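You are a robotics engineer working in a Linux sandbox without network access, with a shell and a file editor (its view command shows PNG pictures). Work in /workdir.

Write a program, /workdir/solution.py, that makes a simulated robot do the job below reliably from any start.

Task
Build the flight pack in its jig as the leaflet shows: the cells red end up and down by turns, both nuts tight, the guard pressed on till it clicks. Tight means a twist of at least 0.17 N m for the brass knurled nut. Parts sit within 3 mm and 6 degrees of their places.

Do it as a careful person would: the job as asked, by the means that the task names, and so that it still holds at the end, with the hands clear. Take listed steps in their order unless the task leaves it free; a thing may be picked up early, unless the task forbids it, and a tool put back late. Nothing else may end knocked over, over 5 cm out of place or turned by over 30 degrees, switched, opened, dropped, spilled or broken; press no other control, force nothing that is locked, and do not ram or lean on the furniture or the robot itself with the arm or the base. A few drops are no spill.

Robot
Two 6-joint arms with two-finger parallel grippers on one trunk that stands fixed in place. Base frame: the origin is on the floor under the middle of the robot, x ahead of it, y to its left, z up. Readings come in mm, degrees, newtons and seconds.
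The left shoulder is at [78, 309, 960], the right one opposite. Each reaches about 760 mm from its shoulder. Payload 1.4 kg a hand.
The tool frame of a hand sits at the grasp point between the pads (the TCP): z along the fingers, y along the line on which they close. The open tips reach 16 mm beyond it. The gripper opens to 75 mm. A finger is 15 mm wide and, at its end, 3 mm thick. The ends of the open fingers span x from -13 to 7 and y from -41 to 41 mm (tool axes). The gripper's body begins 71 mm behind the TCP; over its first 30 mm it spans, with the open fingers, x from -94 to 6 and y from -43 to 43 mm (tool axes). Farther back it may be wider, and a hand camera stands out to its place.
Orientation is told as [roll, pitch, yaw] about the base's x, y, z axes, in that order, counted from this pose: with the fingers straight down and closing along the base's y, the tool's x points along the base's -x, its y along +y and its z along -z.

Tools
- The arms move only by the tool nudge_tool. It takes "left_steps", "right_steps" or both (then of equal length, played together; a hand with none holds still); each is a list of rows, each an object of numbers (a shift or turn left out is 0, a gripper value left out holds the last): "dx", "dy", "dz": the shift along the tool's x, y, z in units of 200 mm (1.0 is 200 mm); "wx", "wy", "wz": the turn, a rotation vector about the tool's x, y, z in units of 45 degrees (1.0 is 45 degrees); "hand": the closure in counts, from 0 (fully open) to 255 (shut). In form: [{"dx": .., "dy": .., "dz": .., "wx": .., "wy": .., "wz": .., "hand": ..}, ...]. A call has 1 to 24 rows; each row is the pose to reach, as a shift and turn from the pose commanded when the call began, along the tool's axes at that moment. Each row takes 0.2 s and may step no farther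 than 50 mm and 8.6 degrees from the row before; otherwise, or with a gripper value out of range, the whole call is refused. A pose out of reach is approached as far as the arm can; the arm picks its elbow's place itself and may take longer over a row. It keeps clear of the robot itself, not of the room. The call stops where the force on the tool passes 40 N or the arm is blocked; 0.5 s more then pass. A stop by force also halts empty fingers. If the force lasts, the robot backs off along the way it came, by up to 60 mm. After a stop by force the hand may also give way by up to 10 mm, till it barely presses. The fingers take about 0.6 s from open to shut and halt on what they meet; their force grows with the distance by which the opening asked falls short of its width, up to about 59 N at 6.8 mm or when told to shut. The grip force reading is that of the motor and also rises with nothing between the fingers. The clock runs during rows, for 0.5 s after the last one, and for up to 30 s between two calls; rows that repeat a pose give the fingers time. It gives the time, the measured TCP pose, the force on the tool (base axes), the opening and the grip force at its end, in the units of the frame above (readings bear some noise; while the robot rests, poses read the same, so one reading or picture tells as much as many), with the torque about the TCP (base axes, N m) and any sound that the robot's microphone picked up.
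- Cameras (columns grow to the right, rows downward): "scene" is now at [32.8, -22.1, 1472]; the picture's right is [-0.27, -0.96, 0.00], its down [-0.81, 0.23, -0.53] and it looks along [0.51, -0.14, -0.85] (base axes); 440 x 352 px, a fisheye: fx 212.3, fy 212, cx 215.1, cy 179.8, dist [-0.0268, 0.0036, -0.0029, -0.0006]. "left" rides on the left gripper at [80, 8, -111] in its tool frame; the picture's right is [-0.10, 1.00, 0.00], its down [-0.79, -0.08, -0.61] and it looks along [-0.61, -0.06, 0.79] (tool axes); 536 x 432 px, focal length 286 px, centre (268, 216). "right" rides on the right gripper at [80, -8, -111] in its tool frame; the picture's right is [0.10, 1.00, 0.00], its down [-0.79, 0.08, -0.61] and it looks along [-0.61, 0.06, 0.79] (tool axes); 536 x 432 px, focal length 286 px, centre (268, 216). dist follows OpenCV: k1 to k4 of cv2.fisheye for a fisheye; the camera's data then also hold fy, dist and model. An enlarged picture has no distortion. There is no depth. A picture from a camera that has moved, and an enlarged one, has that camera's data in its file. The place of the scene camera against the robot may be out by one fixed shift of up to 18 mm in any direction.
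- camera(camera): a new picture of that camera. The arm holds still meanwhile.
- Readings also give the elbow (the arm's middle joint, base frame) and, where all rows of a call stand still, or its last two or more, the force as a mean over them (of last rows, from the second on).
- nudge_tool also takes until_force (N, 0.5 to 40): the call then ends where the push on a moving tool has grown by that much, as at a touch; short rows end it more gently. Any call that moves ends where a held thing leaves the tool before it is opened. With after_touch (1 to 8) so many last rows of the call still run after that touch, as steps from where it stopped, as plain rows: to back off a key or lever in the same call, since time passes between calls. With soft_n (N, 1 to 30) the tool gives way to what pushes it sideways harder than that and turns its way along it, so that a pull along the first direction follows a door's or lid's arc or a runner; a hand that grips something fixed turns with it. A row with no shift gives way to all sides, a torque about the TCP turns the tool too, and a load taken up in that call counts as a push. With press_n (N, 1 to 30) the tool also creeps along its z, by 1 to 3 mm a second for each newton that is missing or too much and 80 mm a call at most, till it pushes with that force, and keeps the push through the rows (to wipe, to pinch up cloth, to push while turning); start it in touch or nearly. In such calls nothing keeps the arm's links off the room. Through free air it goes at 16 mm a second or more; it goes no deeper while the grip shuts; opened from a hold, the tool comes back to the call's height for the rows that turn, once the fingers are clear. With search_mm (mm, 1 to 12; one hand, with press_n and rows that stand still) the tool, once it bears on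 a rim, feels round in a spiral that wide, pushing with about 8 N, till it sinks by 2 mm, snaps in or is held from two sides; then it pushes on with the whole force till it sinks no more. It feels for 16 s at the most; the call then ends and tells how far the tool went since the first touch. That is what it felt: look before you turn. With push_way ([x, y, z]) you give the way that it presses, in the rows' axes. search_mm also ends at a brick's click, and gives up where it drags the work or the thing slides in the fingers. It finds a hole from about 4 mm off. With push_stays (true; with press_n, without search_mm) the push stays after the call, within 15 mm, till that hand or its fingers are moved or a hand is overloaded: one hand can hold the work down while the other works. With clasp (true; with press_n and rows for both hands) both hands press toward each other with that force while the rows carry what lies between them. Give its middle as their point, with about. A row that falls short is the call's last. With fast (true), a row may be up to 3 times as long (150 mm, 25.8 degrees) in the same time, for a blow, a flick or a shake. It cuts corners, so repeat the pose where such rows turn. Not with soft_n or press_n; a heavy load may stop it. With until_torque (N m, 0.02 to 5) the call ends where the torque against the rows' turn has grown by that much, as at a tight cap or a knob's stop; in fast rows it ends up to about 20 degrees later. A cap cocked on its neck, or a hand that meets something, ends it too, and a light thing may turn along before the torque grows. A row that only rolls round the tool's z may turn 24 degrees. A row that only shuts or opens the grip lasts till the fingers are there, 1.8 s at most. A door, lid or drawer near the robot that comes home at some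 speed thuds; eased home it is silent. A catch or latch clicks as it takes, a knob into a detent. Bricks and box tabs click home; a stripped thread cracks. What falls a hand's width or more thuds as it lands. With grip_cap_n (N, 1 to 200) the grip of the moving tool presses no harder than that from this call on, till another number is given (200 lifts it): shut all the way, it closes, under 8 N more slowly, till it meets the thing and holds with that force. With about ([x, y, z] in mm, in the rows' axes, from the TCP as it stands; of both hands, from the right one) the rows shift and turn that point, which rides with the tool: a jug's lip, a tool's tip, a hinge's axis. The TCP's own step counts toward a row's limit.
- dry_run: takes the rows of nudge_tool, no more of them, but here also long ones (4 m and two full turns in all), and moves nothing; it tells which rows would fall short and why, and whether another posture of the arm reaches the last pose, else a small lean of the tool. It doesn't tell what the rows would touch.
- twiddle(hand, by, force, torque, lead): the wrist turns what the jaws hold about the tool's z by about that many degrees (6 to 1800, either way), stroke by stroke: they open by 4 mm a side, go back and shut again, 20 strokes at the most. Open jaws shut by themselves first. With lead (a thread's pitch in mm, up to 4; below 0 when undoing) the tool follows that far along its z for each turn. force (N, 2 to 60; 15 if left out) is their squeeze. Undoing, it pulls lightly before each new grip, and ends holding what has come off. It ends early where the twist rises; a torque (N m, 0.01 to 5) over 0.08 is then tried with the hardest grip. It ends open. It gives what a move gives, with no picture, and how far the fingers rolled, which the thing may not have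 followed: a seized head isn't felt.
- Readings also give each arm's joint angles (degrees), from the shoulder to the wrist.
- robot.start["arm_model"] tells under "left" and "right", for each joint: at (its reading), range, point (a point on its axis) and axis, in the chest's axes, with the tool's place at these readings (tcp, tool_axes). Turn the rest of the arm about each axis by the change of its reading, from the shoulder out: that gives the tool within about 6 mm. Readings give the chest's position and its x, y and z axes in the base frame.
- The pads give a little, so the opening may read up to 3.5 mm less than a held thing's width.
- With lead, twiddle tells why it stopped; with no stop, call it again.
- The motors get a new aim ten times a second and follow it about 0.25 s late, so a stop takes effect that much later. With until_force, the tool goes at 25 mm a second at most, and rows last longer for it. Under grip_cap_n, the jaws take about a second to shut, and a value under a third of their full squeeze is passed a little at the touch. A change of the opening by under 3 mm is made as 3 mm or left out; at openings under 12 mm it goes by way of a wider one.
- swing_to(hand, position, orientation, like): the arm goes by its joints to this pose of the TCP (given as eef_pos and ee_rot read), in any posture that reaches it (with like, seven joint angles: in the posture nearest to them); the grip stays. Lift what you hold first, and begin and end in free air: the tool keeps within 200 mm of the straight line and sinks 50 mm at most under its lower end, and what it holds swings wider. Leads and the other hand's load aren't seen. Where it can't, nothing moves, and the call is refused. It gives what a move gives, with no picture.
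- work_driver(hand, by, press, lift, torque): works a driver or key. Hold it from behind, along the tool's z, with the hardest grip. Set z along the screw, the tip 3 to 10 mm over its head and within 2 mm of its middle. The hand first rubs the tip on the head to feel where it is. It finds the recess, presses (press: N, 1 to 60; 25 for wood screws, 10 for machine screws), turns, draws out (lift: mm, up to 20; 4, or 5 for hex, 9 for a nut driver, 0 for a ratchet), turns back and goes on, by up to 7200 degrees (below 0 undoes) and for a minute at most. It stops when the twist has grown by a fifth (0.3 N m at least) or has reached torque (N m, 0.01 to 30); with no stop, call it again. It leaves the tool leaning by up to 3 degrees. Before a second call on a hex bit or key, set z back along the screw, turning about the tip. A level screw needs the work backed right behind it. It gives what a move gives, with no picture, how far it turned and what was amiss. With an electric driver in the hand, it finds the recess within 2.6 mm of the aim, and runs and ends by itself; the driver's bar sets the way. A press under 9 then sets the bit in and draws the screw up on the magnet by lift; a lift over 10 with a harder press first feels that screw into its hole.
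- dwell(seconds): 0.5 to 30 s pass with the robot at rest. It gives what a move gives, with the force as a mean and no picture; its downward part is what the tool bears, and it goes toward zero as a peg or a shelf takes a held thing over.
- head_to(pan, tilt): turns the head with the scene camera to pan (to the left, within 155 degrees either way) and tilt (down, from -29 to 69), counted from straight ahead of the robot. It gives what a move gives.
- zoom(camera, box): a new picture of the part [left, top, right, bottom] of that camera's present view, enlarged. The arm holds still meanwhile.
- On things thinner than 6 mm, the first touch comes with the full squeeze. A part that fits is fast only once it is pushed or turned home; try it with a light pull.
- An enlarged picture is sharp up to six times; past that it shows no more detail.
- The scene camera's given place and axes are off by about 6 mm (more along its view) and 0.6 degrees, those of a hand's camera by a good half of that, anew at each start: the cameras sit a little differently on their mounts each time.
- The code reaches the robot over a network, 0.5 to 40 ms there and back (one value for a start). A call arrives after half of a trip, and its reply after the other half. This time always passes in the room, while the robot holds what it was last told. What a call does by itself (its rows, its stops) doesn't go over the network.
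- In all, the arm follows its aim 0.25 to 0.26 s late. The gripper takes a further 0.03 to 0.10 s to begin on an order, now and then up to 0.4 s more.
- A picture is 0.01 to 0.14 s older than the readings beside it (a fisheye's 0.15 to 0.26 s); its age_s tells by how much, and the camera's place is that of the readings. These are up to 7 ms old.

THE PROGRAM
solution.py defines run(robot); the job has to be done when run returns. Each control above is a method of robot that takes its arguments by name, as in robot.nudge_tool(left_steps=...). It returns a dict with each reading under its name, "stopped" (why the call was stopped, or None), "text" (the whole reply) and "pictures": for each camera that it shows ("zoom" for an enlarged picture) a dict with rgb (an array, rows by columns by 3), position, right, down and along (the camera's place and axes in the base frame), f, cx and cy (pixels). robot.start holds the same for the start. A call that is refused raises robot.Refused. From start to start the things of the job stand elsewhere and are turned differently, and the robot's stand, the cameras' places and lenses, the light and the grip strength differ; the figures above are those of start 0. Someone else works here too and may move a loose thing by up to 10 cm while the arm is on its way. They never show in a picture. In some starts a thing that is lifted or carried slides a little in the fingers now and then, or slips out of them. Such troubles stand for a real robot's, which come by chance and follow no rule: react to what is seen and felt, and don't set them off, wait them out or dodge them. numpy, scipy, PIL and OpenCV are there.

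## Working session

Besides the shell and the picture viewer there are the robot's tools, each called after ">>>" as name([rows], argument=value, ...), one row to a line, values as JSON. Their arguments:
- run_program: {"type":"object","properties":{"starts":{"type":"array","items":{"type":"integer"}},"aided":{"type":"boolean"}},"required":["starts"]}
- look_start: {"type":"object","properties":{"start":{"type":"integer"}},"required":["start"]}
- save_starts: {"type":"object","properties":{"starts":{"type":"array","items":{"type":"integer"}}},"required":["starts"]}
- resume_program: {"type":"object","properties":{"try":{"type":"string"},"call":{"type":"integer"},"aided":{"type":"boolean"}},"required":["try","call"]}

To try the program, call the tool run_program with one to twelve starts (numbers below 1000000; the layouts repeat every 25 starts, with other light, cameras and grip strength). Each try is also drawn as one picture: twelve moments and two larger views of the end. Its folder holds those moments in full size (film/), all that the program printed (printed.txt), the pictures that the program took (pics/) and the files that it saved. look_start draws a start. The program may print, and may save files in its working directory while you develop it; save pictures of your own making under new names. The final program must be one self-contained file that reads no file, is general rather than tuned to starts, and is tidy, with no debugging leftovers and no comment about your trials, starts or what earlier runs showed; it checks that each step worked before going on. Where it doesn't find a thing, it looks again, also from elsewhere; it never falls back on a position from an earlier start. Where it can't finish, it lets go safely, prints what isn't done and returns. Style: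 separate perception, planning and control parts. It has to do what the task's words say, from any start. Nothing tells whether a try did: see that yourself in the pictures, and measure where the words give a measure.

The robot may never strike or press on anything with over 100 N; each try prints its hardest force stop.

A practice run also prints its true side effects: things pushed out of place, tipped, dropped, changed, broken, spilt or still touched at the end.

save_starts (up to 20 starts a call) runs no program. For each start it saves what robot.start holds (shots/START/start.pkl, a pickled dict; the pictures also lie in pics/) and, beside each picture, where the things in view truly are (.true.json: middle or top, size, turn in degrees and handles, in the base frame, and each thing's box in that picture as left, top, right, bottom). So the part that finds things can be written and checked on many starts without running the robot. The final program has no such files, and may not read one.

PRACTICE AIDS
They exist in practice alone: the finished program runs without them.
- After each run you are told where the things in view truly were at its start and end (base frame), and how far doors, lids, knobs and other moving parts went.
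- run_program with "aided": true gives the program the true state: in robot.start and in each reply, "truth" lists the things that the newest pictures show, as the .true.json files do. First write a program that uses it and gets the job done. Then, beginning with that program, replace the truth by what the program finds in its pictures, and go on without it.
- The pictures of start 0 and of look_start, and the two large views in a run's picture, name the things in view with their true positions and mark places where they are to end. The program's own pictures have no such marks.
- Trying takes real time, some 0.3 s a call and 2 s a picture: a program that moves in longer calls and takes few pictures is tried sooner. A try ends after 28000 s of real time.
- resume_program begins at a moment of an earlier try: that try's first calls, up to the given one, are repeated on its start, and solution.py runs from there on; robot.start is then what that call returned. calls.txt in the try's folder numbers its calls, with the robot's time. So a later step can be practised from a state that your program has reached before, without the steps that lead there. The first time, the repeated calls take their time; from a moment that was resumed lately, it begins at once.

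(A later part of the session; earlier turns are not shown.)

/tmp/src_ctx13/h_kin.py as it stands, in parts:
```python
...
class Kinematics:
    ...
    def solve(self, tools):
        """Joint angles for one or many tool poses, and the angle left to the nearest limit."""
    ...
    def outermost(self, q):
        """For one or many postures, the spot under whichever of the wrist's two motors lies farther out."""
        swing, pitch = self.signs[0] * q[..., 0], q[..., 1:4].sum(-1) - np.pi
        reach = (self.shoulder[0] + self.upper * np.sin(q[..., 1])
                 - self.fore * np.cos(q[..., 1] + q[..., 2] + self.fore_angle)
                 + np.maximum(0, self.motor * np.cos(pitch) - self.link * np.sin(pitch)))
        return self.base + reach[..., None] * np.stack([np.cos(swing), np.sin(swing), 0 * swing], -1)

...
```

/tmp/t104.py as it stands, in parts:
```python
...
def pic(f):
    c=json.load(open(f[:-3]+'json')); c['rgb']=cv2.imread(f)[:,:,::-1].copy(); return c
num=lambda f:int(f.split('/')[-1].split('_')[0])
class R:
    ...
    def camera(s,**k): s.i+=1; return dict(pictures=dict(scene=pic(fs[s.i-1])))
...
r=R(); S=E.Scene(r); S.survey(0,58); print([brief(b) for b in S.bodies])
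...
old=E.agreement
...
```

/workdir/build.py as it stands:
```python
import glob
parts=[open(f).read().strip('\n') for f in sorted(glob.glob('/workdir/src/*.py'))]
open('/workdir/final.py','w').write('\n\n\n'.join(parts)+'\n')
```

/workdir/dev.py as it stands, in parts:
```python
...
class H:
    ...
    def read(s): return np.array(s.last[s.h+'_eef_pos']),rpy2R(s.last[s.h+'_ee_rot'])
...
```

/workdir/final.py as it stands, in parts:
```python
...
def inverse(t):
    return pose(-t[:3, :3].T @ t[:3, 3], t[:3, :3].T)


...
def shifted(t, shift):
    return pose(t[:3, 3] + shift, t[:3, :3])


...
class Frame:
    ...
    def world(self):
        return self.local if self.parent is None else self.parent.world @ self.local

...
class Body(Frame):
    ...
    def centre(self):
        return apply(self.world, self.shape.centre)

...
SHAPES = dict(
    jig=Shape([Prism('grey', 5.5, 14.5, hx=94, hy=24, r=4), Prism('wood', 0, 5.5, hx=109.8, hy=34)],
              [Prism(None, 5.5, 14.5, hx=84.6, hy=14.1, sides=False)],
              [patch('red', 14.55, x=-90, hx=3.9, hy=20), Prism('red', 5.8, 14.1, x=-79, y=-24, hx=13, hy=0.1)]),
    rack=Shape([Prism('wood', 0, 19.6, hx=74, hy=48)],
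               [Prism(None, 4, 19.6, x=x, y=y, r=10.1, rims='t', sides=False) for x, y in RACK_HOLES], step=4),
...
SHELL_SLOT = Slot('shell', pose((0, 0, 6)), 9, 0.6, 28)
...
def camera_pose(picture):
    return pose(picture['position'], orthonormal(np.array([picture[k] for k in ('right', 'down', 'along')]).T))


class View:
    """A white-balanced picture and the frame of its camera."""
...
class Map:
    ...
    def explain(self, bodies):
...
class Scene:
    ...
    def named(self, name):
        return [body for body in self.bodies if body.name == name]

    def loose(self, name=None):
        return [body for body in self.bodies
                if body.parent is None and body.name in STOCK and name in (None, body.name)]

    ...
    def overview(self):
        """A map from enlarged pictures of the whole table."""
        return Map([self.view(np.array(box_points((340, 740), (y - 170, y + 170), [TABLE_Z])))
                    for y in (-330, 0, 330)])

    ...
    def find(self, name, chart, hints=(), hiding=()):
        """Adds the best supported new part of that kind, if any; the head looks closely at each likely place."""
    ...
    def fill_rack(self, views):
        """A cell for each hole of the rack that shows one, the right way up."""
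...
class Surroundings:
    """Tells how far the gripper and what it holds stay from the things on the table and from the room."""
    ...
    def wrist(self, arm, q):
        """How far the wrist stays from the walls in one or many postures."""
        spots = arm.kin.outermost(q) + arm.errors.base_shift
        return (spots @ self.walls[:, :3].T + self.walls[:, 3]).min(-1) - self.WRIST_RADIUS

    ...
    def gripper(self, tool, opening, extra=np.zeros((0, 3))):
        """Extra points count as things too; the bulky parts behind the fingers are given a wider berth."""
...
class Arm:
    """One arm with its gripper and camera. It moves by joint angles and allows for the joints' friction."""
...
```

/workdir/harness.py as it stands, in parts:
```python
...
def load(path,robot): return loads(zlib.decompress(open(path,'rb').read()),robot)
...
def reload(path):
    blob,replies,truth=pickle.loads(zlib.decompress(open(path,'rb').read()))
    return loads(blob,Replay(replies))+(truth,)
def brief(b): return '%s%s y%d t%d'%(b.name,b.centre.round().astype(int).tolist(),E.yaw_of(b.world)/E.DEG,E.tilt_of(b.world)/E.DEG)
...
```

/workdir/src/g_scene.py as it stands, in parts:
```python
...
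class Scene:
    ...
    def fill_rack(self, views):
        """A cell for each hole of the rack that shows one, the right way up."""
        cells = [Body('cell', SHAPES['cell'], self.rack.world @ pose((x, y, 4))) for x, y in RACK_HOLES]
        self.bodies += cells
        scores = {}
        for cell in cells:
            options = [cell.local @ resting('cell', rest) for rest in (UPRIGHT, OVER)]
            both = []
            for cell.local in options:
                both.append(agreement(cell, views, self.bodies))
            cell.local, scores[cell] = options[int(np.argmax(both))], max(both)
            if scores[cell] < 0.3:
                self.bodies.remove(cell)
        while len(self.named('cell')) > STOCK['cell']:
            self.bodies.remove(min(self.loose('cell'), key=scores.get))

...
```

View /tmp/b.png

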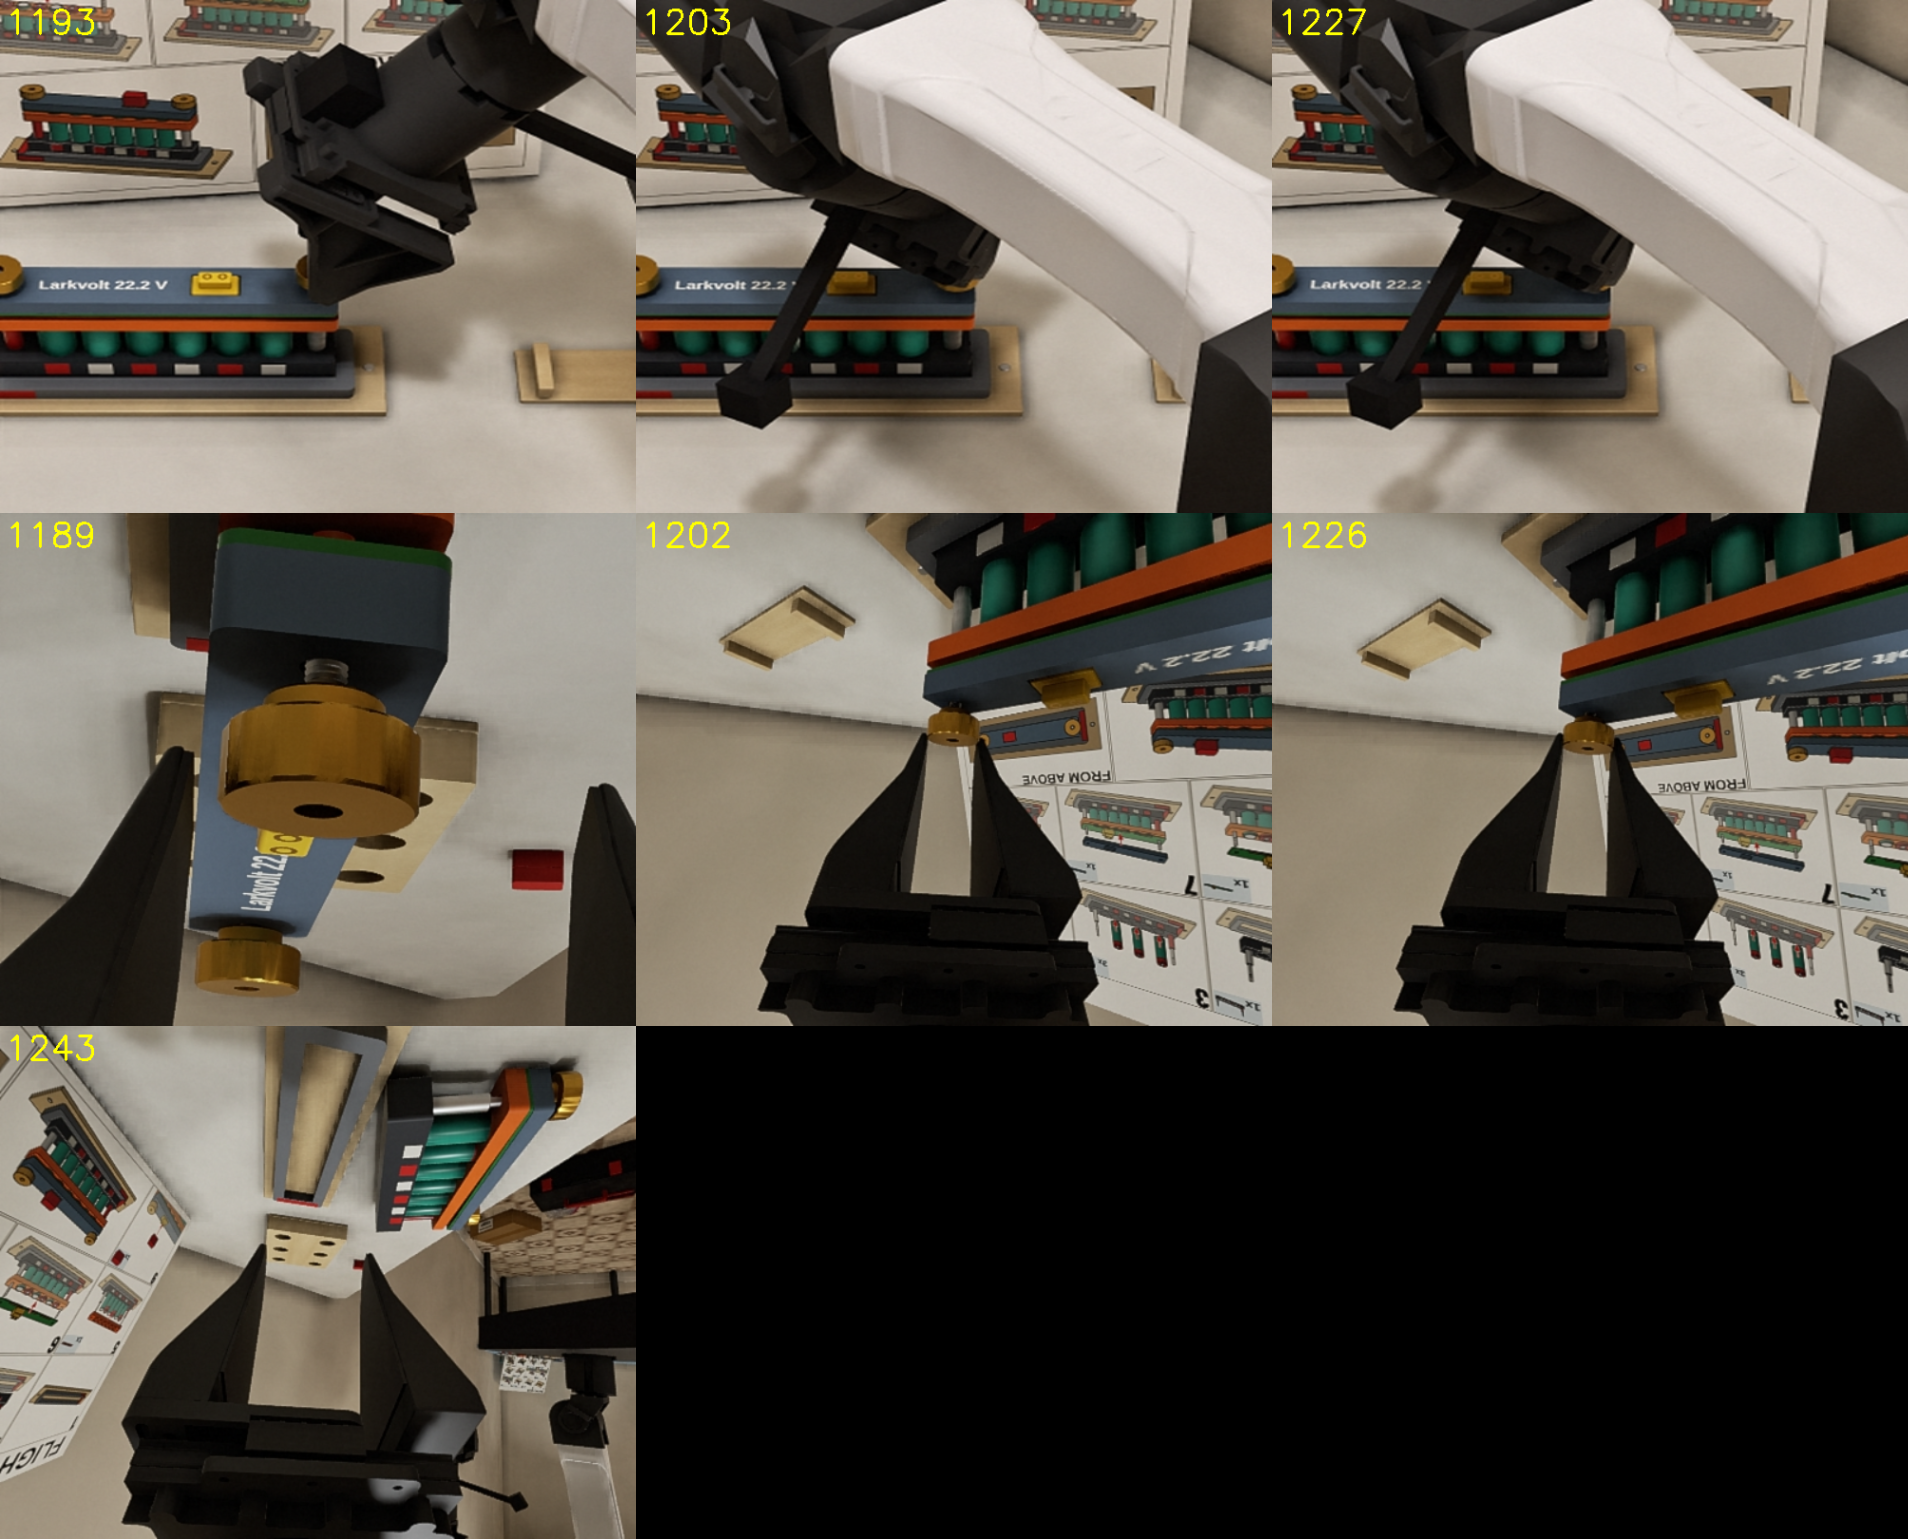

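```bash
cd /workdir; cat > /tmp/t_rack.py <<'E'
import sys,glob,json; sys.path.insert(0,'/workdir')
from harness import *
real,empty=[],[]
fs=sorted(glob.glob('runs/*/stock*.pkl'),reverse=True); t=time.time(); n=0
for f in fs:
    if time.time()-t>45: break
    try: sc,views,slot,truth=reload(f)
    except Exception as e: continue
    sc.bodies=[b for b in sc.bodies if b.parent is not None or b.name not in E.STOCK]
    got=[]; old=E.agreement
    def ag(b,v,bs):
        a=old(b,v,bs); got.append(a); return a
    E.agreement=ag
    try: sc.fill_rack(views)
    except Exception as e: continue
    finally: E.agreement=old
    s=np.array(got).reshape(6,2).max(1); n+=1
    (real if int(f[-8:-4])<30 else empty).extend((round(float(v),2),f[5:]) for v in s)
print(n,'first look, lowest',sorted(real)[:8],len(real))
print('later looks',sorted(v for v,f in empty if 0.2<v<0.75),len(empty))
E
timeout 70 python3 /tmp/t_rack.py > /tmp/t_rack.txt 2>&1 &
cat > /tmp/t115.py <<'E'
import sys; sys.argv=['x','059_start115']
exec(open('/tmp/t104.py').read().split("old=E.agreement")[0])
class Ro: start=pickle.load(open('shots/15/start.pkl','rb'))
arm=E.Arm(Ro,'right'); around=E.Surroundings(S,S.loose())
for n in (1187,1192,1202,1226,1243):
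    f=glob.glob(f'runs/059_start115/pics/{n}_right.png')[0]; tool=E.camera_pose(pic(f))@E.inverse(arm.camera.local)
    for rise in (0,30) if n==1243 else (0,):
        T=E.shifted(tool,E.UP*rise); q,room=arm.kin.solve(T)
        print(n,T[:3,3].round(),'z',T[:3,2],'q',(q/E.DEG).round(),'room %.0f'%(room/E.DEG),'wrist %.0f'%around.wrist(arm,q),'grip %.0f'%around.gripper(T,44),arm.kin.outermost(q).round().tolist())
print(S.walls, S.leaflet.world[:3,3])
E
timeout 70 python3 /tmp/t115.py; wait; cat /tmp/t_rack.txt; cat src/h_kin.py | sed -n 1,97p
```

```text
['jig[564, 47, 747] y-89 t0', 'rack[544, 282, 750] y90 t0', 'stand[561, -192, 747] y90 t0', 'cell[572, 230, 777] y90 t0', 'cell[516, 230, 777] y90 t0', 'cell[572, 282, 777] y90 t179', 'cell[516, 282, 777] y90 t0', 'cell[572, 334, 777] y90 t179', 'cell[516, 334, 777] y90 t179', 'shell[439, -223, 787] y-95 t0', 'board[513, -305, 757] y46 t5', 'spacer[505, -176, 745] y89 t0', 'cover[682, -183, 745] y-39 t0', 'nut[436, 43, 747] y0 t0', 'nut[417, 268, 747] y0 t0', 'guard[440, 350, 747] y13 t0']
1187 [559.00 -43.00 870.00] z [-0.02  0.68 -0.73] q [ 19.00  65.00  35.00  65.00  50.00 -68.00] room 4 wrist 183 grip 36 [596.0, -111.0, 919.0]
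1192 [565.00 -39.00 867.00] z [ 0.00  0.69 -0.72] q [ 20.00  64.00  37.00  61.00  49.00 -68.00] room 4 wrist 184 grip 36 [597.0, -109.0, 919.0]
1202 [566.00 -12.00 886.00] z [ 0.60 -0.32 -0.73] q [ 36.00  61.00  39.00  58.00 128.00  74.00] room 5 wrist 344 grip 36 [516.0, 37.0, 919.0]
1226 [565.00 -11.00 881.00] z [ 0.59 -0.31 -0.74] q [ 36.00  62.00  38.00  59.00 127.00  75.00] room 5 wrist 343 grip 36 [518.0, 37.0, 919.0]
1243 [568.00 -37.00 881.00] z [ 0.01  0.70 -0.72] q [ 20.00  66.00  31.00  65.00  49.00 -68.00] room 2 wrist 183 grip 36 [598.0, -108.0, 919.0]
1243 [568.00 -37.00 911.00] z [ 0.01  0.70 -0.72] q [ 20.00  71.00  14.00  77.00  49.00 -68.00] room -9 wrist 184 grip 36 [595.0, -110.0, 919.0]
[array([[   0.71,    0.71,    0.00,  622.77],
       [  -0.71,    0.71,    0.00, -424.89],
       [   0.00,    0.00,    1.00,  740.00],
       [   0.00,    0.00,    0.00,    1.00]]), array([[  0.71,  -0.71,   0.00, 624.54],
       [  0.71,   0.71,   0.00, 520.86],
       [  0.00,   0.00,   1.00, 740.00],
       [  0.00,   0.00,   0.00,   1.00]])] [712.67  52.63 740.00]
263 first look, lowest [(0.1, '045_start44/stock0019.pkl'), (0.11, '054_start69/stock0020.pkl'), (0.15, '041_start19/stock0019.pkl'), (0.41, '056_start11/stock0016.pkl'), (0.42, '044_start40/stock0018.pkl'), (0.42, '045_start27/stock0018.pkl'), (0.42, '054_start52/stock0018.pkl'), (0.42, '056_start11/stock0016.pkl')] 240
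later looks [0.21, 0.21, 0.21, 0.22, 0.22, 0.23, 0.23, 0.23, 0.23, 0.23, 0.23, 0.23, 0.23, 0.23, 0.23, 0.23, 0.23, 0.23, 0.23, 0.23, 0.23, 0.23, 0.24, 0.24, 0.24, 0.24, 0.24, 0.24, 0.24, 0.24, 0.24, 0.24, 0.24, 0.24, 0.24, 0.25, 0.25, 0.25, 0.25, 0.25, 0.25, 0.25, 0.25, 0.25, 0.25, 0.25, 0.25, 0.25, 0.25, 0.25, 0.25, 0.25, 0.25, 0.25, 0.25, 0.26, 0.26, 0.26, 0.26, 0.26, 0.26, 0.26, 0.26, 0.26, 0.26, 0.26, 0.26, 0.26, 0.26, 0.26, 0.26, 0.26, 0.26, 0.26, 0.26, 0.26, 0.26, 0.26, 0.26, 0.26, 0.26, 0.26, 0.26, 0.26, 0.26, 0.26, 0.26, 0.26, 0.26, 0.26, 0.27, 0.27, 0.27, 0.27, 0.27, 0.27, 0.27, 0.27, 0.27, 0.27, 0.27, 0.27, 0.27, 0.27, 0.27, 0.27, 0.27, 0.27, 0.27, 0.27, 0.27, 0.27, 0.27, 0.27, 0.27, 0.27, 0.27, 0.27, 0.27, 0.27, 0.27, 0.27, 0.27, 0.27, 0.27, 0.27, 0.27, 0.27, 0.27, 0.27, 0.27, 0.27, 0.27, 0.27, 0.27, 0.27, 0.27, 0.27, 0.27, 0.27, 0.27, 0.27, 0.27, 0.27, 0.27, 0.27, 0.27, 0.27, 0.27, 0.27, 0.27, 0.27, 0.27, 0.27, 0.27, 0.27, 0.27, 0.27, 0.27, 0.27, 0.27, 0.27, 0.27, 0.27, 0.27, 0.27, 0.27, 0.27, 0.27, 0.27, 0.27, 0.27, 0.27, 0.27, 0.27, 0.27, 0.27, 0.27, 0.27, 0.27, 0.27, 0.27, 0.27, 0.27, 0.27, 0.27, 0.27, 0.27, 0.27, 0.27, 0.27, 0.27, 0.27, 0.27, 0.27, 0.27, 0.27, 0.27, 0.27, 0.27, 0.27, 0.27, 0.27, 0.27, 0.27, 0.27, 0.27, 0.27, 0.27, 0.27, 0.27, 0.27, 0.27, 0.27, 0.27, 0.27, 0.27, 0.27, 0.27, 0.27, 0.27, 0.27, 0.27, 0.27, 0.27, 0.27, 0.27, 0.27, 0.27, 0.27, 0.27, 0.27, 0.27, 0.27, 0.27, 0.27, 0.27, 0.27, 0.27, 0.27, 0.27, 0.27, 0.27, 0.27, 0.27, 0.27, 0.27, 0.27, 0.27, 0.27, 0.27, 0.28, 0.28, 0.28, 0.28, 0.28, 0.28, 0.28, 0.28, 0.28, 0.28, 0.28, 0.28, 0.28, 0.28, 0.28, 0.28, 0.28, 0.28, 0.28, 0.28, 0.28, 0.28, 0.28, 0.28, 0.28, 0.28, 0.28, 0.28, 0.28, 0.28, 0.28, 0.28, 0.28, 0.28, 0.28, 0.28, 0.28, 0.28, 0.28, 0.28, 0.28, 0.28, 0.28, 0.28, 0.28, 0.28, 0.28,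 0.28, 0.28, 0.28, 0.28, 0.28, 0.28, 0.28, 0.28, 0.28, 0.28, 0.28, 0.28, 0.28, 0.28, 0.28, 0.28, 0.28, 0.28, 0.28, 0.28, 0.28, 0.28, 0.28, 0.28, 0.28, 0.28, 0.28, 0.28, 0.28, 0.28, 0.28, 0.28, 0.28, 0.28, 0.28, 0.28, 0.28, 0.28, 0.28, 0.28, 0.28, 0.28, 0.28, 0.28, 0.28, 0.28, 0.28, 0.28, 0.28, 0.28, 0.28, 0.28, 0.28, 0.28, 0.28, 0.28, 0.28, 0.28, 0.28, 0.28, 0.28, 0.28, 0.28, 0.28, 0.28, 0.28, 0.28, 0.28, 0.28, 0.28, 0.28, 0.28, 0.28, 0.28, 0.28, 0.28, 0.28, 0.28, 0.28, 0.28, 0.28, 0.28, 0.28, 0.28, 0.28, 0.28, 0.28, 0.28, 0.28, 0.28, 0.28, 0.28, 0.28, 0.28, 0.28, 0.28, 0.28, 0.28, 0.29, 0.29, 0.29, 0.29, 0.29, 0.29, 0.29, 0.29, 0.29, 0.29, 0.29, 0.29, 0.29, 0.29, 0.29, 0.29, 0.29, 0.29, 0.29, 0.29, 0.29, 0.29, 0.29, 0.29, 0.29, 0.29, 0.29, 0.29, 0.29, 0.29, 0.29, 0.29, 0.29, 0.29, 0.29, 0.29, 0.29, 0.29, 0.29, 0.29, 0.29, 0.29, 0.29, 0.29, 0.29, 0.29, 0.29, 0.29, 0.29, 0.29, 0.29, 0.29, 0.29, 0.29, 0.29, 0.29, 0.29, 0.29, 0.29, 0.29, 0.29, 0.29, 0.29, 0.29, 0.29, 0.29, 0.29, 0.29, 0.29, 0.29, 0.29, 0.29, 0.29, 0.29, 0.29, 0.29, 0.29, 0.29, 0.29, 0.29, 0.29, 0.29, 0.29, 0.29, 0.29, 0.29, 0.29, 0.29, 0.29, 0.29, 0.29, 0.29, 0.29, 0.29, 0.29, 0.29, 0.29, 0.29, 0.29, 0.29, 0.29, 0.29, 0.29, 0.3, 0.3, 0.3, 0.3, 0.3, 0.3, 0.3, 0.3, 0.3, 0.3, 0.3, 0.3, 0.3, 0.3, 0.3, 0.3, 0.3, 0.3, 0.3, 0.3, 0.31, 0.31, 0.31, 0.32, 0.32, 0.32, 0.32, 0.32, 0.32, 0.32, 0.32, 0.32, 0.32, 0.32, 0.32, 0.32, 0.32, 0.32, 0.32, 0.32, 0.32, 0.42, 0.44, 0.44, 0.44, 0.45, 0.45, 0.46, 0.46, 0.46, 0.47, 0.47, 0.47, 0.47, 0.47, 0.47, 0.47, 0.47, 0.47, 0.48, 0.48, 0.48, 0.48, 0.48, 0.48, 0.48, 0.48, 0.48, 0.48, 0.48, 0.49, 0.49, 0.49, 0.49, 0.49, 0.49, 0.49, 0.49, 0.49, 0.49, 0.49, 0.49, 0.49, 0.49, 0.49, 0.49, 0.49, 0.49, 0.49, 0.49, 0.49, 0.49, 0.49, 0.49, 0.49, 0.5, 0.5, 0.5, 0.5, 0.5, 0.5, 0.5, 0.5, 0.51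, 0.51, 0.51, 0.51, 0.51, 0.51, 0.51, 0.51, 0.51, 0.51, 0.51, 0.51, 0.51, 0.51, 0.51, 0.51, 0.51, 0.51, 0.51, 0.51, 0.51, 0.51, 0.51, 0.51, 0.52, 0.52, 0.52, 0.52, 0.52, 0.52, 0.52, 0.52, 0.52, 0.52, 0.52, 0.52, 0.52, 0.52, 0.52, 0.52, 0.52, 0.52, 0.52, 0.52, 0.52, 0.52, 0.52, 0.52, 0.52, 0.52, 0.52, 0.52, 0.52, 0.52, 0.52, 0.53, 0.53, 0.53, 0.53, 0.53, 0.53, 0.53, 0.53, 0.53, 0.53, 0.53, 0.53, 0.53, 0.53, 0.54, 0.54, 0.54, 0.54, 0.54, 0.54, 0.54, 0.54, 0.54, 0.55, 0.55, 0.55, 0.55, 0.55, 0.55, 0.55, 0.55, 0.55, 0.56, 0.56, 0.56, 0.56, 0.56, 0.56, 0.56, 0.56, 0.56, 0.56, 0.56, 0.56, 0.56, 0.57, 0.57, 0.57, 0.57, 0.57, 0.57, 0.57, 0.57, 0.57, 0.57, 0.57, 0.57, 0.57, 0.57, 0.57, 0.57, 0.57, 0.57, 0.57, 0.57, 0.57, 0.57, 0.57, 0.58, 0.58, 0.58, 0.58, 0.58, 0.58, 0.58, 0.58, 0.58, 0.58, 0.58, 0.58, 0.58, 0.58, 0.58, 0.58, 0.58, 0.58, 0.58, 0.58, 0.58, 0.58, 0.58, 0.58, 0.58, 0.58, 0.58, 0.58, 0.58, 0.58, 0.58, 0.58, 0.58, 0.58, 0.58, 0.59, 0.59, 0.59, 0.59, 0.59, 0.59, 0.59, 0.59, 0.59, 0.59, 0.59, 0.59, 0.59, 0.59, 0.59, 0.59, 0.59, 0.59, 0.59, 0.59, 0.59, 0.59, 0.59, 0.59, 0.59, 0.59, 0.59, 0.59, 0.59, 0.59, 0.59, 0.59, 0.59, 0.59, 0.59, 0.59, 0.59, 0.6, 0.6, 0.6, 0.6, 0.6, 0.6, 0.6, 0.6, 0.6, 0.6, 0.6, 0.6, 0.6, 0.6, 0.6, 0.6, 0.6, 0.6, 0.6, 0.6, 0.6, 0.6, 0.6, 0.6, 0.61, 0.61, 0.61, 0.61, 0.61, 0.61, 0.61, 0.61, 0.61, 0.61, 0.61, 0.61, 0.61, 0.62, 0.62, 0.62, 0.62, 0.62, 0.62, 0.62, 0.62, 0.62, 0.62, 0.62, 0.62, 0.62, 0.62, 0.62, 0.62, 0.62, 0.62, 0.62, 0.62, 0.63, 0.63, 0.63, 0.63, 0.63, 0.63, 0.63, 0.64, 0.64, 0.64, 0.64, 0.64, 0.64, 0.64, 0.64, 0.64, 0.64, 0.64, 0.65, 0.66] 1338
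# ======================================================================================
# Planning
# ======================================================================================

MOVING_JOINTS = [0, 1, 3, 4, 5, 6]


def skew(v):
    return np.array([[0, -v[2], v[1]], [v[2], 0, -v[0]], [-v[1], v[0], 0]])


class Kinematics:
    """Forward and inverse kinematics of one arm, in the terms of its readings."""

    def __init__(self, start, side):
        model = start['arm_model'][side]
        chest = pose(start['chest position'], orthonormal(np.array(start['chest axes']).T))
        self.zero = np.array(model['at'])[MOVING_JOINTS] * DEG
        self.limits = np.array(model['range'])[MOVING_JOINTS] * DEG
        self.points = apply(chest, np.array(model['point'])[MOVING_JOINTS])
        self.axes = unit(np.array(model['axis'])[MOVING_JOINTS] @ chest[:3, :3].T)
        self.tool = chest @ pose(model['tcp'], orthonormal(np.array(model['tool_axes']).T))
        tool, points, axes = self.chain(np.array([0, 0, 90, 90, 90, 0]) * DEG)
        self.base = points[0]
        self.signs = np.sign([axes[0, 2], axes[4, 0], axes[5, 2]])
        wrist = np.r_[points[5, :2], points[4, 2]]
        self.wrist = apply(inverse(tool), wrist)
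        self.shoulder = np.array([points[1, 0] - self.base[0], points[1, 2]])
        self.upper = points[2, 2] - points[1, 2]
        fore = points[3] - points[2]
        self.fore, self.fore_angle = np.hypot(fore[0], fore[2]), np.arctan2(fore[0], fore[2])
        self.link, self.motor = points[3, 2] - wrist[2], points[4, 0] - wrist[0]

    def chain(self, q):
        t, points, axes = np.eye(4), [], []
        for point, axis, angle in zip(self.points, self.axes, q - self.zero):
            points.append(apply(t, point))
            axes.append(t[:3, :3] @ axis)
            k = skew(axis)
            turn = np.eye(3) + np.sin(angle) * k + (1 - np.cos(angle)) * k @ k
            t = t @ pose(point - turn @ point, turn)
        return t @ self.tool, np.array(points), np.array(axes)

    def forward(self, q):
        return self.chain(q)[0]

    def jacobian(self, q):
        """Shift and turn of the tool along the base axes for each joint."""
        tool, points, axes = self.chain(q)
        return np.vstack([np.cross(axes, tool[:3, 3] - points).T, axes.T])

    def solve(self, tools):
        """Joint angles for one or many tool poses, and the angle left to the nearest limit."""
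        axes = tools[..., :3, :3]
        wrist = tools[..., :3, 3] + axes @ self.wrist
        dx, dy = wrist[..., 0] - self.base[0], wrist[..., 1] - self.base[1]
        swing = np.arctan2(dy, dx)
        m = axes @ FINGERS_DOWN
        c, s = np.cos(swing)[..., None], np.sin(swing)[..., None]
        row0, row1 = c * m[..., 0, :] + s * m[..., 1, :], c * m[..., 1, :] - s * m[..., 0, :]
        pitch = np.arctan2(row0[..., 2], m[..., 2, 2])
        side = np.arcsin(np.clip(-row1[..., 2], -1, 1))
        roll = np.arctan2(row1[..., 0], row1[..., 1])
        r = np.hypot(dx, dy) + self.link * np.sin(pitch) - self.shoulder[0]
        z = wrist[..., 2] + self.link * np.cos(pitch) - self.shoulder[1]
        cosine = (r * r + z * z - self.upper ** 2 - self.fore ** 2) / (2 * self.upper * self.fore)
        bend = np.arccos(np.clip(cosine, -1, 1))
        q2 = np.arctan2(r, z) - np.arctan2(self.fore * np.sin(bend), self.upper + self.fore * np.cos(bend))
        q3 = bend - self.fore_angle + np.pi / 2
        q = np.stack([self.signs[0] * swing, q2, q3, pitch + np.pi - q2 - q3, np.pi / 2 + self.signs[1] * side,
                      self.signs[2] * roll], -1)
        room = np.minimum(q - self.limits[:, 0], self.limits[:, 1] - q).min(-1)
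        return q, np.minimum(room, np.where(cosine < 1, (bend - 14 * DEG) / 2, 1 - cosine - 7 * DEG))

    def exact(self, tool):
        q = self.solve(tool)[0]
        for _ in range(2):
            at = self.forward(q)
            miss = np.r_[tool[:3, 3] - at[:3, 3], 200 * rotvec(tool[:3, :3] @ at[:3, :3].T)]
            j = self.jacobian(q) * np.repeat([1, 200], 3)[:, None]
            q = q + np.linalg.solve(j.T @ j + 20 * np.eye(6), j.T @ miss)
        return q

    def outermost(self, q):
        """For one or many postures, the spot under whichever of the wrist's two motors lies farther out."""
        swing, pitch = self.signs[0] * q[..., 0], q[..., 1:4].sum(-1) - np.pi
        reach = (self.shoulder[0] + self.upper * np.sin(q[..., 1])
                 - self.fore * np.cos(q[..., 1] + q[..., 2] + self.fore_angle)
                 + np.maximum(0, self.motor * np.cos(pitch) - self.link * np.sin(pitch)))
        return self.base + reach[..., None] * np.stack([np.cos(swing), np.sin(swing), 0 * swing], -1)

    def fused(self, angles, tool):
        """The posture that suits both the rounded joint readings and the rounded pose reading."""
        scale = 1 / spread(0.1, 0.04)
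        j = self.jacobian(angles) * scale[:, None]
        miss = displacement(self.forward(angles), tool) * scale
        return angles + np.linalg.solve(j.T @ j + np.eye(6) / (0.04 * DEG) ** 2, j.T @ miss)
```

```bash
cd /workdir; sed -i 's/if scores\[cell\] < 0.3:/if scores[cell] < 0.37:/' src/g_scene.py; cat > /tmp/t_room.py <<'E'
import sys,glob,json; sys.path.insert(0,'/workdir')
from harness import *
for d in sorted(glob.glob('runs/05[59]_start*')):
    n=int(d.split('start')[1])%25
    try:
        class Ro: start=pickle.load(open(f'shots/{n}/start.pkl','rb'))
    except Exception: print(d,'no shot'); continue
    out=[]
    for side in ('left','right'):
        arm=E.Arm(Ro,side); fs=sorted(glob.glob(f'{d}/pics/*_{side}.json'),key=lambda f:int(f.split('/')[-1].split('_')[0])); rs=[]
        last=max(int(f.split('/')[-1].split('_')[0]) for f in glob.glob(d+'/pics/*.json'))
        for f in fs:
            k=int(f.split('/')[-1].split('_')[0])
            if k<last-420: continue
            T=E.camera_pose(json.load(open(f)))@E.inverse(arm.camera.local)
            if 835<T[2,3]<905 and T[0,3]>490:
                q,room=arm.kin.solve(T); rs.append(int(round((q[2]-np.pi/2+arm.kin.fore_angle)/E.DEG)))
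        out.append(f'{side[0]} bend {sorted(rs)[:7]}')
    print(d[5:],*out)
E
timeout 60 python3 /tmp/t_room.py; sed -n 1,58p src/k_arm.py
```

```text
055_start75 l bend [] r bend [24, 25, 27, 27, 27, 27, 28]
055_start76 l bend [21, 24, 25, 26, 26, 27, 27] r bend [16, 17, 23, 32, 32, 32, 33]
055_start78 l bend [27, 28, 28, 29, 31, 31, 31] r bend [23, 24, 24, 24, 28, 28, 28]
055_start80 l bend [19, 21, 22, 22, 24, 27, 29] r bend [24, 25, 27, 27, 29, 29, 29]
055_start81 l bend [23, 23, 23, 24, 27, 28, 29] r bend [24, 24, 25, 25, 30, 30, 30]
055_start83 l bend [19, 21, 22, 23, 26, 26, 27] r bend []
055_start86 l bend [16, 19, 44, 44, 44, 44, 45] r bend []
055_start89 l bend [25, 25, 26, 26, 27, 29, 30] r bend [24, 24, 25, 25, 29, 30, 33]
055_start91 l bend [31, 31, 32, 32, 33, 40, 42] r bend []
055_start93 l bend [21, 23, 23, 23, 25, 27, 28] r bend [15, 18, 19, 20, 24, 25, 27]
runs/055_start96 no shot
runs/055_start98 no shot
059_start102 l bend [24, 24, 25, 26, 26, 29, 31] r bend [24, 25, 26, 26, 30, 31, 32]
059_start104 l bend [55, 56, 56, 61, 61, 61, 61] r bend []
059_start107 l bend [23, 24, 26, 26, 26, 28, 29] r bend [22, 22, 23, 24, 27, 27, 28]
059_start110 l bend [19, 21, 21, 22, 22, 27, 27] r bend [20, 21, 23, 26, 29, 29, 29]
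059_start112 l bend [23, 25, 29, 29, 29, 30, 30] r bend [21, 22, 23, 24, 27, 28, 32]
059_start115 l bend [17, 18, 25, 26, 27, 28, 28] r bend [17, 21, 23, 24, 25]
runs/059_start120 no shot
runs/059_start124 no shot
# ======================================================================================
# Control
# ======================================================================================

class Slip(Trouble):
    """The fingers lost their hold."""


class Stall(Trouble):
    """The twist against a turn has grown to the limit that was set."""


def closure(opening):
    return int(np.clip(round(255 * (1 - opening / FULL_OPENING)), 0, 255))


class ArmErrors:
    """Learns from the pictures how the tool's true pose differs from the one that the motors tell.

    It is a Gaussian process over postures: a misplaced base, joint offsets that vary smoothly, and a local rest.
    """

    BASE = spread((12, 12, 4), (0.3, 0.3, 0.7)) ** 2
    JOINT_OFFSET = (np.array([0.6, 0.8, 0.8, 1.8, 1.8, 1.8]) * DEG) ** 2
    JOINT_CHANGE = (np.array([0.15, 0.3, 0.3, 0.5, 0.5, 0.5]) * DEG) ** 2
    LOCAL = spread(0.7, 0.25) ** 2
    PIVOT = np.array([500.0, 0.0, TABLE_Z])

    def __init__(self, kin):
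        self.kin, self.samples = kin, []
        self.base_shift = np.zeros(3)

    def features(self, q):
        lever = skew(self.kin.forward(q)[:3, 3] - self.PIVOT)
        return np.block([[np.eye(3), -lever], [np.zeros((3, 3)), np.eye(3)]]), self.kin.jacobian(q)

    def kernel(self, a, b):
        (qa, na, base_a, joints_a), (qb, nb, base_b, joints_b) = a, b
        apart = ((qa[:, None] - qb) ** 2).sum(-1)
        joints = self.JOINT_OFFSET + self.JOINT_CHANGE * np.exp(-apart / (2 * 0.7 ** 2))[..., None]
        local = np.exp(-np.sqrt(apart) / 0.3 - np.abs(na[:, None] - nb) / 6)
        out = (np.einsum('aik,k,bjk->aibj', base_a, self.BASE, base_b, optimize=True)
               + np.einsum('aik,abk,bjk->aibj', joints_a, joints, joints_b, optimize=True)
               + np.einsum('ab,ij->aibj', local, np.diag(self.LOCAL)))
        return out.reshape(6 * len(qa), -1)

    def add(self, q, error, covariance):
        number = self.samples[-1][1] + 1 if self.samples else 0
        self.samples.append((q, number, *self.features(q), error, covariance))
        if len(self.samples) > 45:
            postures = np.array([sample[0] for sample in self.samples])
            nearest = [np.linalg.norm(postures[k + 1:] - postures[k], axis=1).min() for k in range(len(postures) - 6)]
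            del self.samples[int(np.argmin(nearest))]
        *self.inputs, errors, noises = map(np.array, zip(*self.samples))
        self.precision = np.linalg.inv(self.kernel(self.inputs, self.inputs) + block_diag(*noises))
        self.weights = self.precision @ errors.ravel()
        self.base_shift = (self.BASE * (self.inputs[2].reshape(-1, 6).T @ self.weights))[:3]
```

```bash
cd /workdir; python3 build.py; diff final_keep4.py final.py; cat > /tmp/t104b.py <<'E'
import sys; sys.argv=['x','059_start104']
exec(open('/tmp/t104.py').read().split("old=E.agreement")[0])
r.i=next(i for i,f in enumerate(fs) if num(f)==902); ch=S.overview()
S.bodies=[b for b in S.bodies if b.name not in('cell','shell')]
shell=E.Body('shell',E.SHAPES['shell'],S.jig.world@E.SHELL_SLOT.local); S.bodies.append(shell)
for k,s in enumerate(E.CELL_SLOTS):
    c=E.Body('cell',E.SHAPES['cell'],shell.world@s.local)
    if c.centre[1]>S.jig.centre[1]-45: S.bodies.append(c)
print(len(S.named('cell'))); S.fill_rack(ch.views); print(len(S.named('cell'))); ch.explain(S.bodies)
S.close_view=lambda b:E.View(pic(next(f for f in fs if num(f)==901)),S.camera)
print(brief(S.find('cell',ch)))
E
timeout 60 python3 /tmp/t104b.py | tail -3; cp final.py solution.py; cp final.py final_keep5.py; python3 -c "import solution"; md5sum solution.py
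```

```text
1165c1165
<             if scores[cell] < 0.3:
---
>             if scores[cell] < 0.37:
5
5
cell[440, 206, 773] y0 t179
e60b4ce46112dfdfe5f56f00f4ddf2a7  solution.py
```

>>> run_program(starts=[129,109,117,122], aided=false)

```text
start 129: the program ran to its end; ended at 1040 s after 785 calls; force stops 0; side effects: none; picture: runs/060_start129/film.png
truly, at the start (base frame, mm): cell shell middle [407.0, 2.0, 786.0], turned -111.0 degrees; lithium cell middle [478.0, 377.0, 776.0], turned -90.0 degrees; lithium cell middle [477.0, 429.0, 776.0], turned -90.0 degrees; lithium cell middle [534.0, 325.0, 776.0], turned -90.0 degrees; lithium cell middle [533.0, 429.0, 776.0], turned -90.0 degrees; lithium cell middle [478.0, 325.0, 776.0], turned -90.0 degrees; lithium cell middle [534.0, 377.0, 776.0], turned -90.0 degrees; orange spacer frame middle [456.0, -98.0, 745.0], turned -90.0 degrees; green contact board middle [629.0, -110.0, 750.0], turned 97.0 degrees; blue pack cover middle [561.0, -153.0, 745.0], turned -109.0 degrees; brass knurled nut middle [451.0, 258.0, 746.0], turned -134.0 degrees; brass knurled nut middle [389.0, 353.0, 746.0], turned -113.0 degrees; red connector guard middle [409.0, 451.0, 747.0], turned -115.0 degrees
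truly, at the end (base frame, mm): cell shell middle [525.0, 142.0, 792.0], turned -90.0 degrees; lithium cell middle [526.0, 109.0, 782.0], turned 140.0 degrees; lithium cell middle [525.0, 130.0, 782.0], turned 3.0 degrees; lithium cell middle [524.0, 152.0, 782.0], turned 100.0 degrees; lithium cell middle [525.0, 174.0, 782.0], turned -130.0 degrees; lithium cell middle [525.0, 196.0, 782.0], turned 111.0 degrees; lithium cell middle [697.0, 338.0, 749.0], turned -4.0 degrees; orange spacer frame middle [456.0, -98.0, 745.0], turned -90.0 degrees; green contact board middle [629.0, -110.0, 750.0], turned 97.0 degrees; blue pack cover middle [561.0, -153.0, 745.0], turned -109.0 degrees; brass knurled nut middle [451.0, 258.0, 746.0], turned -134.0 degrees
cell: stopped in row 6 (left hand): the held thing left the tool; the commanded pose is now the measured one
cell: the cell is not where it should be
cell: no way to move the cell
cell: no way to move the cell
cell: no way to move the cell
cell: no way to move the cell
cell: no way to move the cell
cell: no way to move the cell
cell: no way to move the cell
cell: no way to move the cell
cell: no way to move the cell
cell: no way to move the cell
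cell: no way to move the cell
cell: no way to move the cell
cell: no way to move the cell
cell: no way to move the cell
cell: no way to move the cell
cell: no way to move the cell
Stopped: the cell could not be finished
Not done: cell not fitted, spacer not fitted, board not fitted, cover not fitted, nut not fitted, nut not fitted, guard not fitted, nuts not tight

start 109: the program ran to its end; ended at 1823 s after 1275 calls; force stops 0; side effects: none; picture: runs/060_start109/film.png
truly, at the start (base frame, mm): cell shell middle [416.0, -71.0, 786.0], turned -87.0 degrees; lithium cell middle [478.0, 306.0, 776.0], turned -90.0 degrees; lithium cell middle [478.0, 358.0, 776.0], turned -90.0 degrees; lithium cell middle [534.0, 254.0, 776.0], turned -90.0 degrees; lithium cell middle [534.0, 358.0, 776.0], turned -90.0 degrees; lithium cell middle [478.0, 254.0, 776.0], turned -90.0 degrees; lithium cell middle [534.0, 306.0, 776.0], turned -90.0 degrees; orange spacer frame middle [456.0, -169.0, 745.0], turned -90.0 degrees; green contact board middle [624.0, -196.0, 758.0], turned -43.0 degrees; blue pack cover middle [637.0, -169.0, 745.0], turned -63.0 degrees; brass knurled nut middle [430.0, 170.0, 746.0], turned -82.0 degrees; brass knurled nut middle [388.0, 266.0, 746.0], turned -73.0 degrees
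truly, at the end (base frame, mm): cell shell middle [525.0, 71.0, 792.0], turned -90.0 degrees; lithium cell middle [526.0, 39.0, 782.0], turned 150.0 degrees; lithium cell middle [526.0, 61.0, 782.0], turned -79.0 degrees; lithium cell middle [525.0, 83.0, 782.0], turned 170.0 degrees; lithium cell middle [525.0, 103.0, 782.0], turned -141.0 degrees; lithium cell middle [525.0, 126.0, 782.0], turned 110.0 degrees; lithium cell middle [525.0, 17.0, 782.0], turned -160.0 degrees; orange spacer frame middle [525.0, 72.0, 806.0], turned -90.0 degrees; green contact board middle [525.0, 72.0, 825.0], turned -90.0 degrees; blue pack cover middle [525.0, 72.0, 822.0], turned -90.0 degrees; brass knurled nut middle [526.0, 146.0, 833.0], turned -95.0 degrees; brass knurled nut middle [525.0, -4.0, 833.0], turned -88.0 degrees; red connector guard middle [525.0, 46.0, 835.0], turned -89.0 degrees
cover: the cover has moved
The flight pack is built.

start 117: the program ran to its end; ended at 1485 s after 1076 calls; force stops 0; side effects: none; picture: runs/060_start117/film.png
truly, at the start (base frame, mm): cell shell middle [387.0, -174.0, 786.0], turned -87.0 degrees; lithium cell middle [442.0, 341.0, 776.0], turned -90.0 degrees; lithium cell middle [442.0, 393.0, 776.0], turned -90.0 degrees; lithium cell middle [498.0, 289.0, 776.0], turned -90.0 degrees; lithium cell middle [498.0, 393.0, 776.0], turned -90.0 degrees; lithium cell middle [442.0, 289.0, 776.0], turned -90.0 degrees; lithium cell middle [498.0, 341.0, 776.0], turned -90.0 degrees; orange spacer frame middle [420.0, -134.0, 745.0], turned -90.0 degrees; green contact board middle [484.0, -45.0, 764.0], turned 90.0 degrees; blue pack cover middle [605.0, -164.0, 745.0], turned 143.0 degrees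; brass knurled nut middle [397.0, 183.0, 746.0], turned -90.0 degrees; brass knurled nut middle [346.0, 372.0, 746.0], turned -62.0 degrees; red connector guard middle [340.0, 425.0, 747.0], turned -170.0 degrees
truly, at the end (base frame, mm): cell shell middle [490.0, 106.0, 792.0], turned -90.0 degrees; lithium cell middle [490.0, 74.0, 782.0], turned -130.0 degrees; lithium cell middle [490.0, 138.0, 782.0], turned -141.0 degrees; lithium cell middle [490.0, 117.0, 782.0], turned -130.0 degrees; lithium cell middle [490.0, 95.0, 782.0], turned -121.0 degrees; lithium cell middle [490.0, 160.0, 782.0], turned 94.0 degrees; lithium cell middle [491.0, 52.0, 782.0], turned -101.0 degrees; orange spacer frame middle [490.0, 107.0, 806.0], turned -90.0 degrees; green contact board middle [490.0, 106.0, 825.0], turned -90.0 degrees; blue pack cover middle [490.0, 106.0, 822.0], turned -90.0 degrees; brass knurled nut middle [490.0, 31.0, 833.0], turned -38.0 degrees; brass knurled nut middle [491.0, 181.0, 833.0], turned -26.0 degrees; red connector guard middle [490.0, 80.0, 835.0], turned 90.0 degrees
The flight pack is built.

start 122: the program ran to its end; ended at 1584 s after 1164 calls; force stops 0; side effects: none; picture: runs/060_start122/film.png
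truly, at the start (base frame, mm): cell shell middle [376.0, -331.0, 786.0], turned -93.0 degrees; lithium cell middle [442.0, 200.0, 776.0], turned -90.0 degrees; lithium cell middle [442.0, 252.0, 776.0], turned -90.0 degrees; lithium cell middle [498.0, 148.0, 776.0], turned -90.0 degrees; lithium cell middle [498.0, 252.0, 776.0], turned -90.0 degrees; lithium cell middle [442.0, 148.0, 776.0], turned -90.0 degrees; lithium cell middle [498.0, 200.0, 776.0], turned -90.0 degrees; orange spacer frame middle [420.0, -275.0, 745.0], turned -90.0 degrees; green contact board middle [438.0, -165.0, 758.0], turned 134.0 degrees; blue pack cover middle [572.0, -316.0, 745.0], turned 68.0 degrees; brass knurled nut middle [400.0, 41.0, 746.0], turned -107.0 degrees; brass knurled nut middle [403.0, 101.0, 746.0], turned 146.0 degrees; red connector guard middle [381.0, 226.0, 747.0], turned -110.0 degrees; flight pack leaflet middle [727.0, -26.0, 885.0], turned -88.0 degrees
truly, at the end (base frame, mm): cell shell middle [490.0, -35.0, 792.0], turned -90.0 degrees; lithium cell middle [491.0, -67.0, 782.0], turned 170.0 degrees; lithium cell middle [491.0, -88.0, 782.0], turned -50.0 degrees; lithium cell middle [490.0, -24.0, 782.0], turned -179.0 degrees; lithium cell middle [491.0, -46.0, 782.0], turned -149.0 degrees; lithium cell middle [490.0, 19.0, 782.0], turned 114.0 degrees; lithium cell middle [490.0, -3.0, 782.0], turned -159.0 degrees; orange spacer frame middle [490.0, -35.0, 806.0], turned -90.0 degrees; green contact board middle [490.0, -35.0, 825.0], turned -90.0 degrees; blue pack cover middle [490.0, -35.0, 822.0], turned -90.0 degrees; brass knurled nut middle [490.0, 40.0, 833.0], turned 108.0 degrees; brass knurled nut middle [490.0, -110.0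, 833.0], turned 138.0 degrees; red connector guard middle [490.0, -61.0, 835.0], turned -91.0 degrees
The flight pack is built.
```

```bash
cd /workdir; md5sum solution.py final_keep5.py
```

```text
e60b4ce46112dfdfe5f56f00f4ddf2a7  solution.py
e60b4ce46112dfdfe5f56f00f4ddf2a7  final_keep5.py
```

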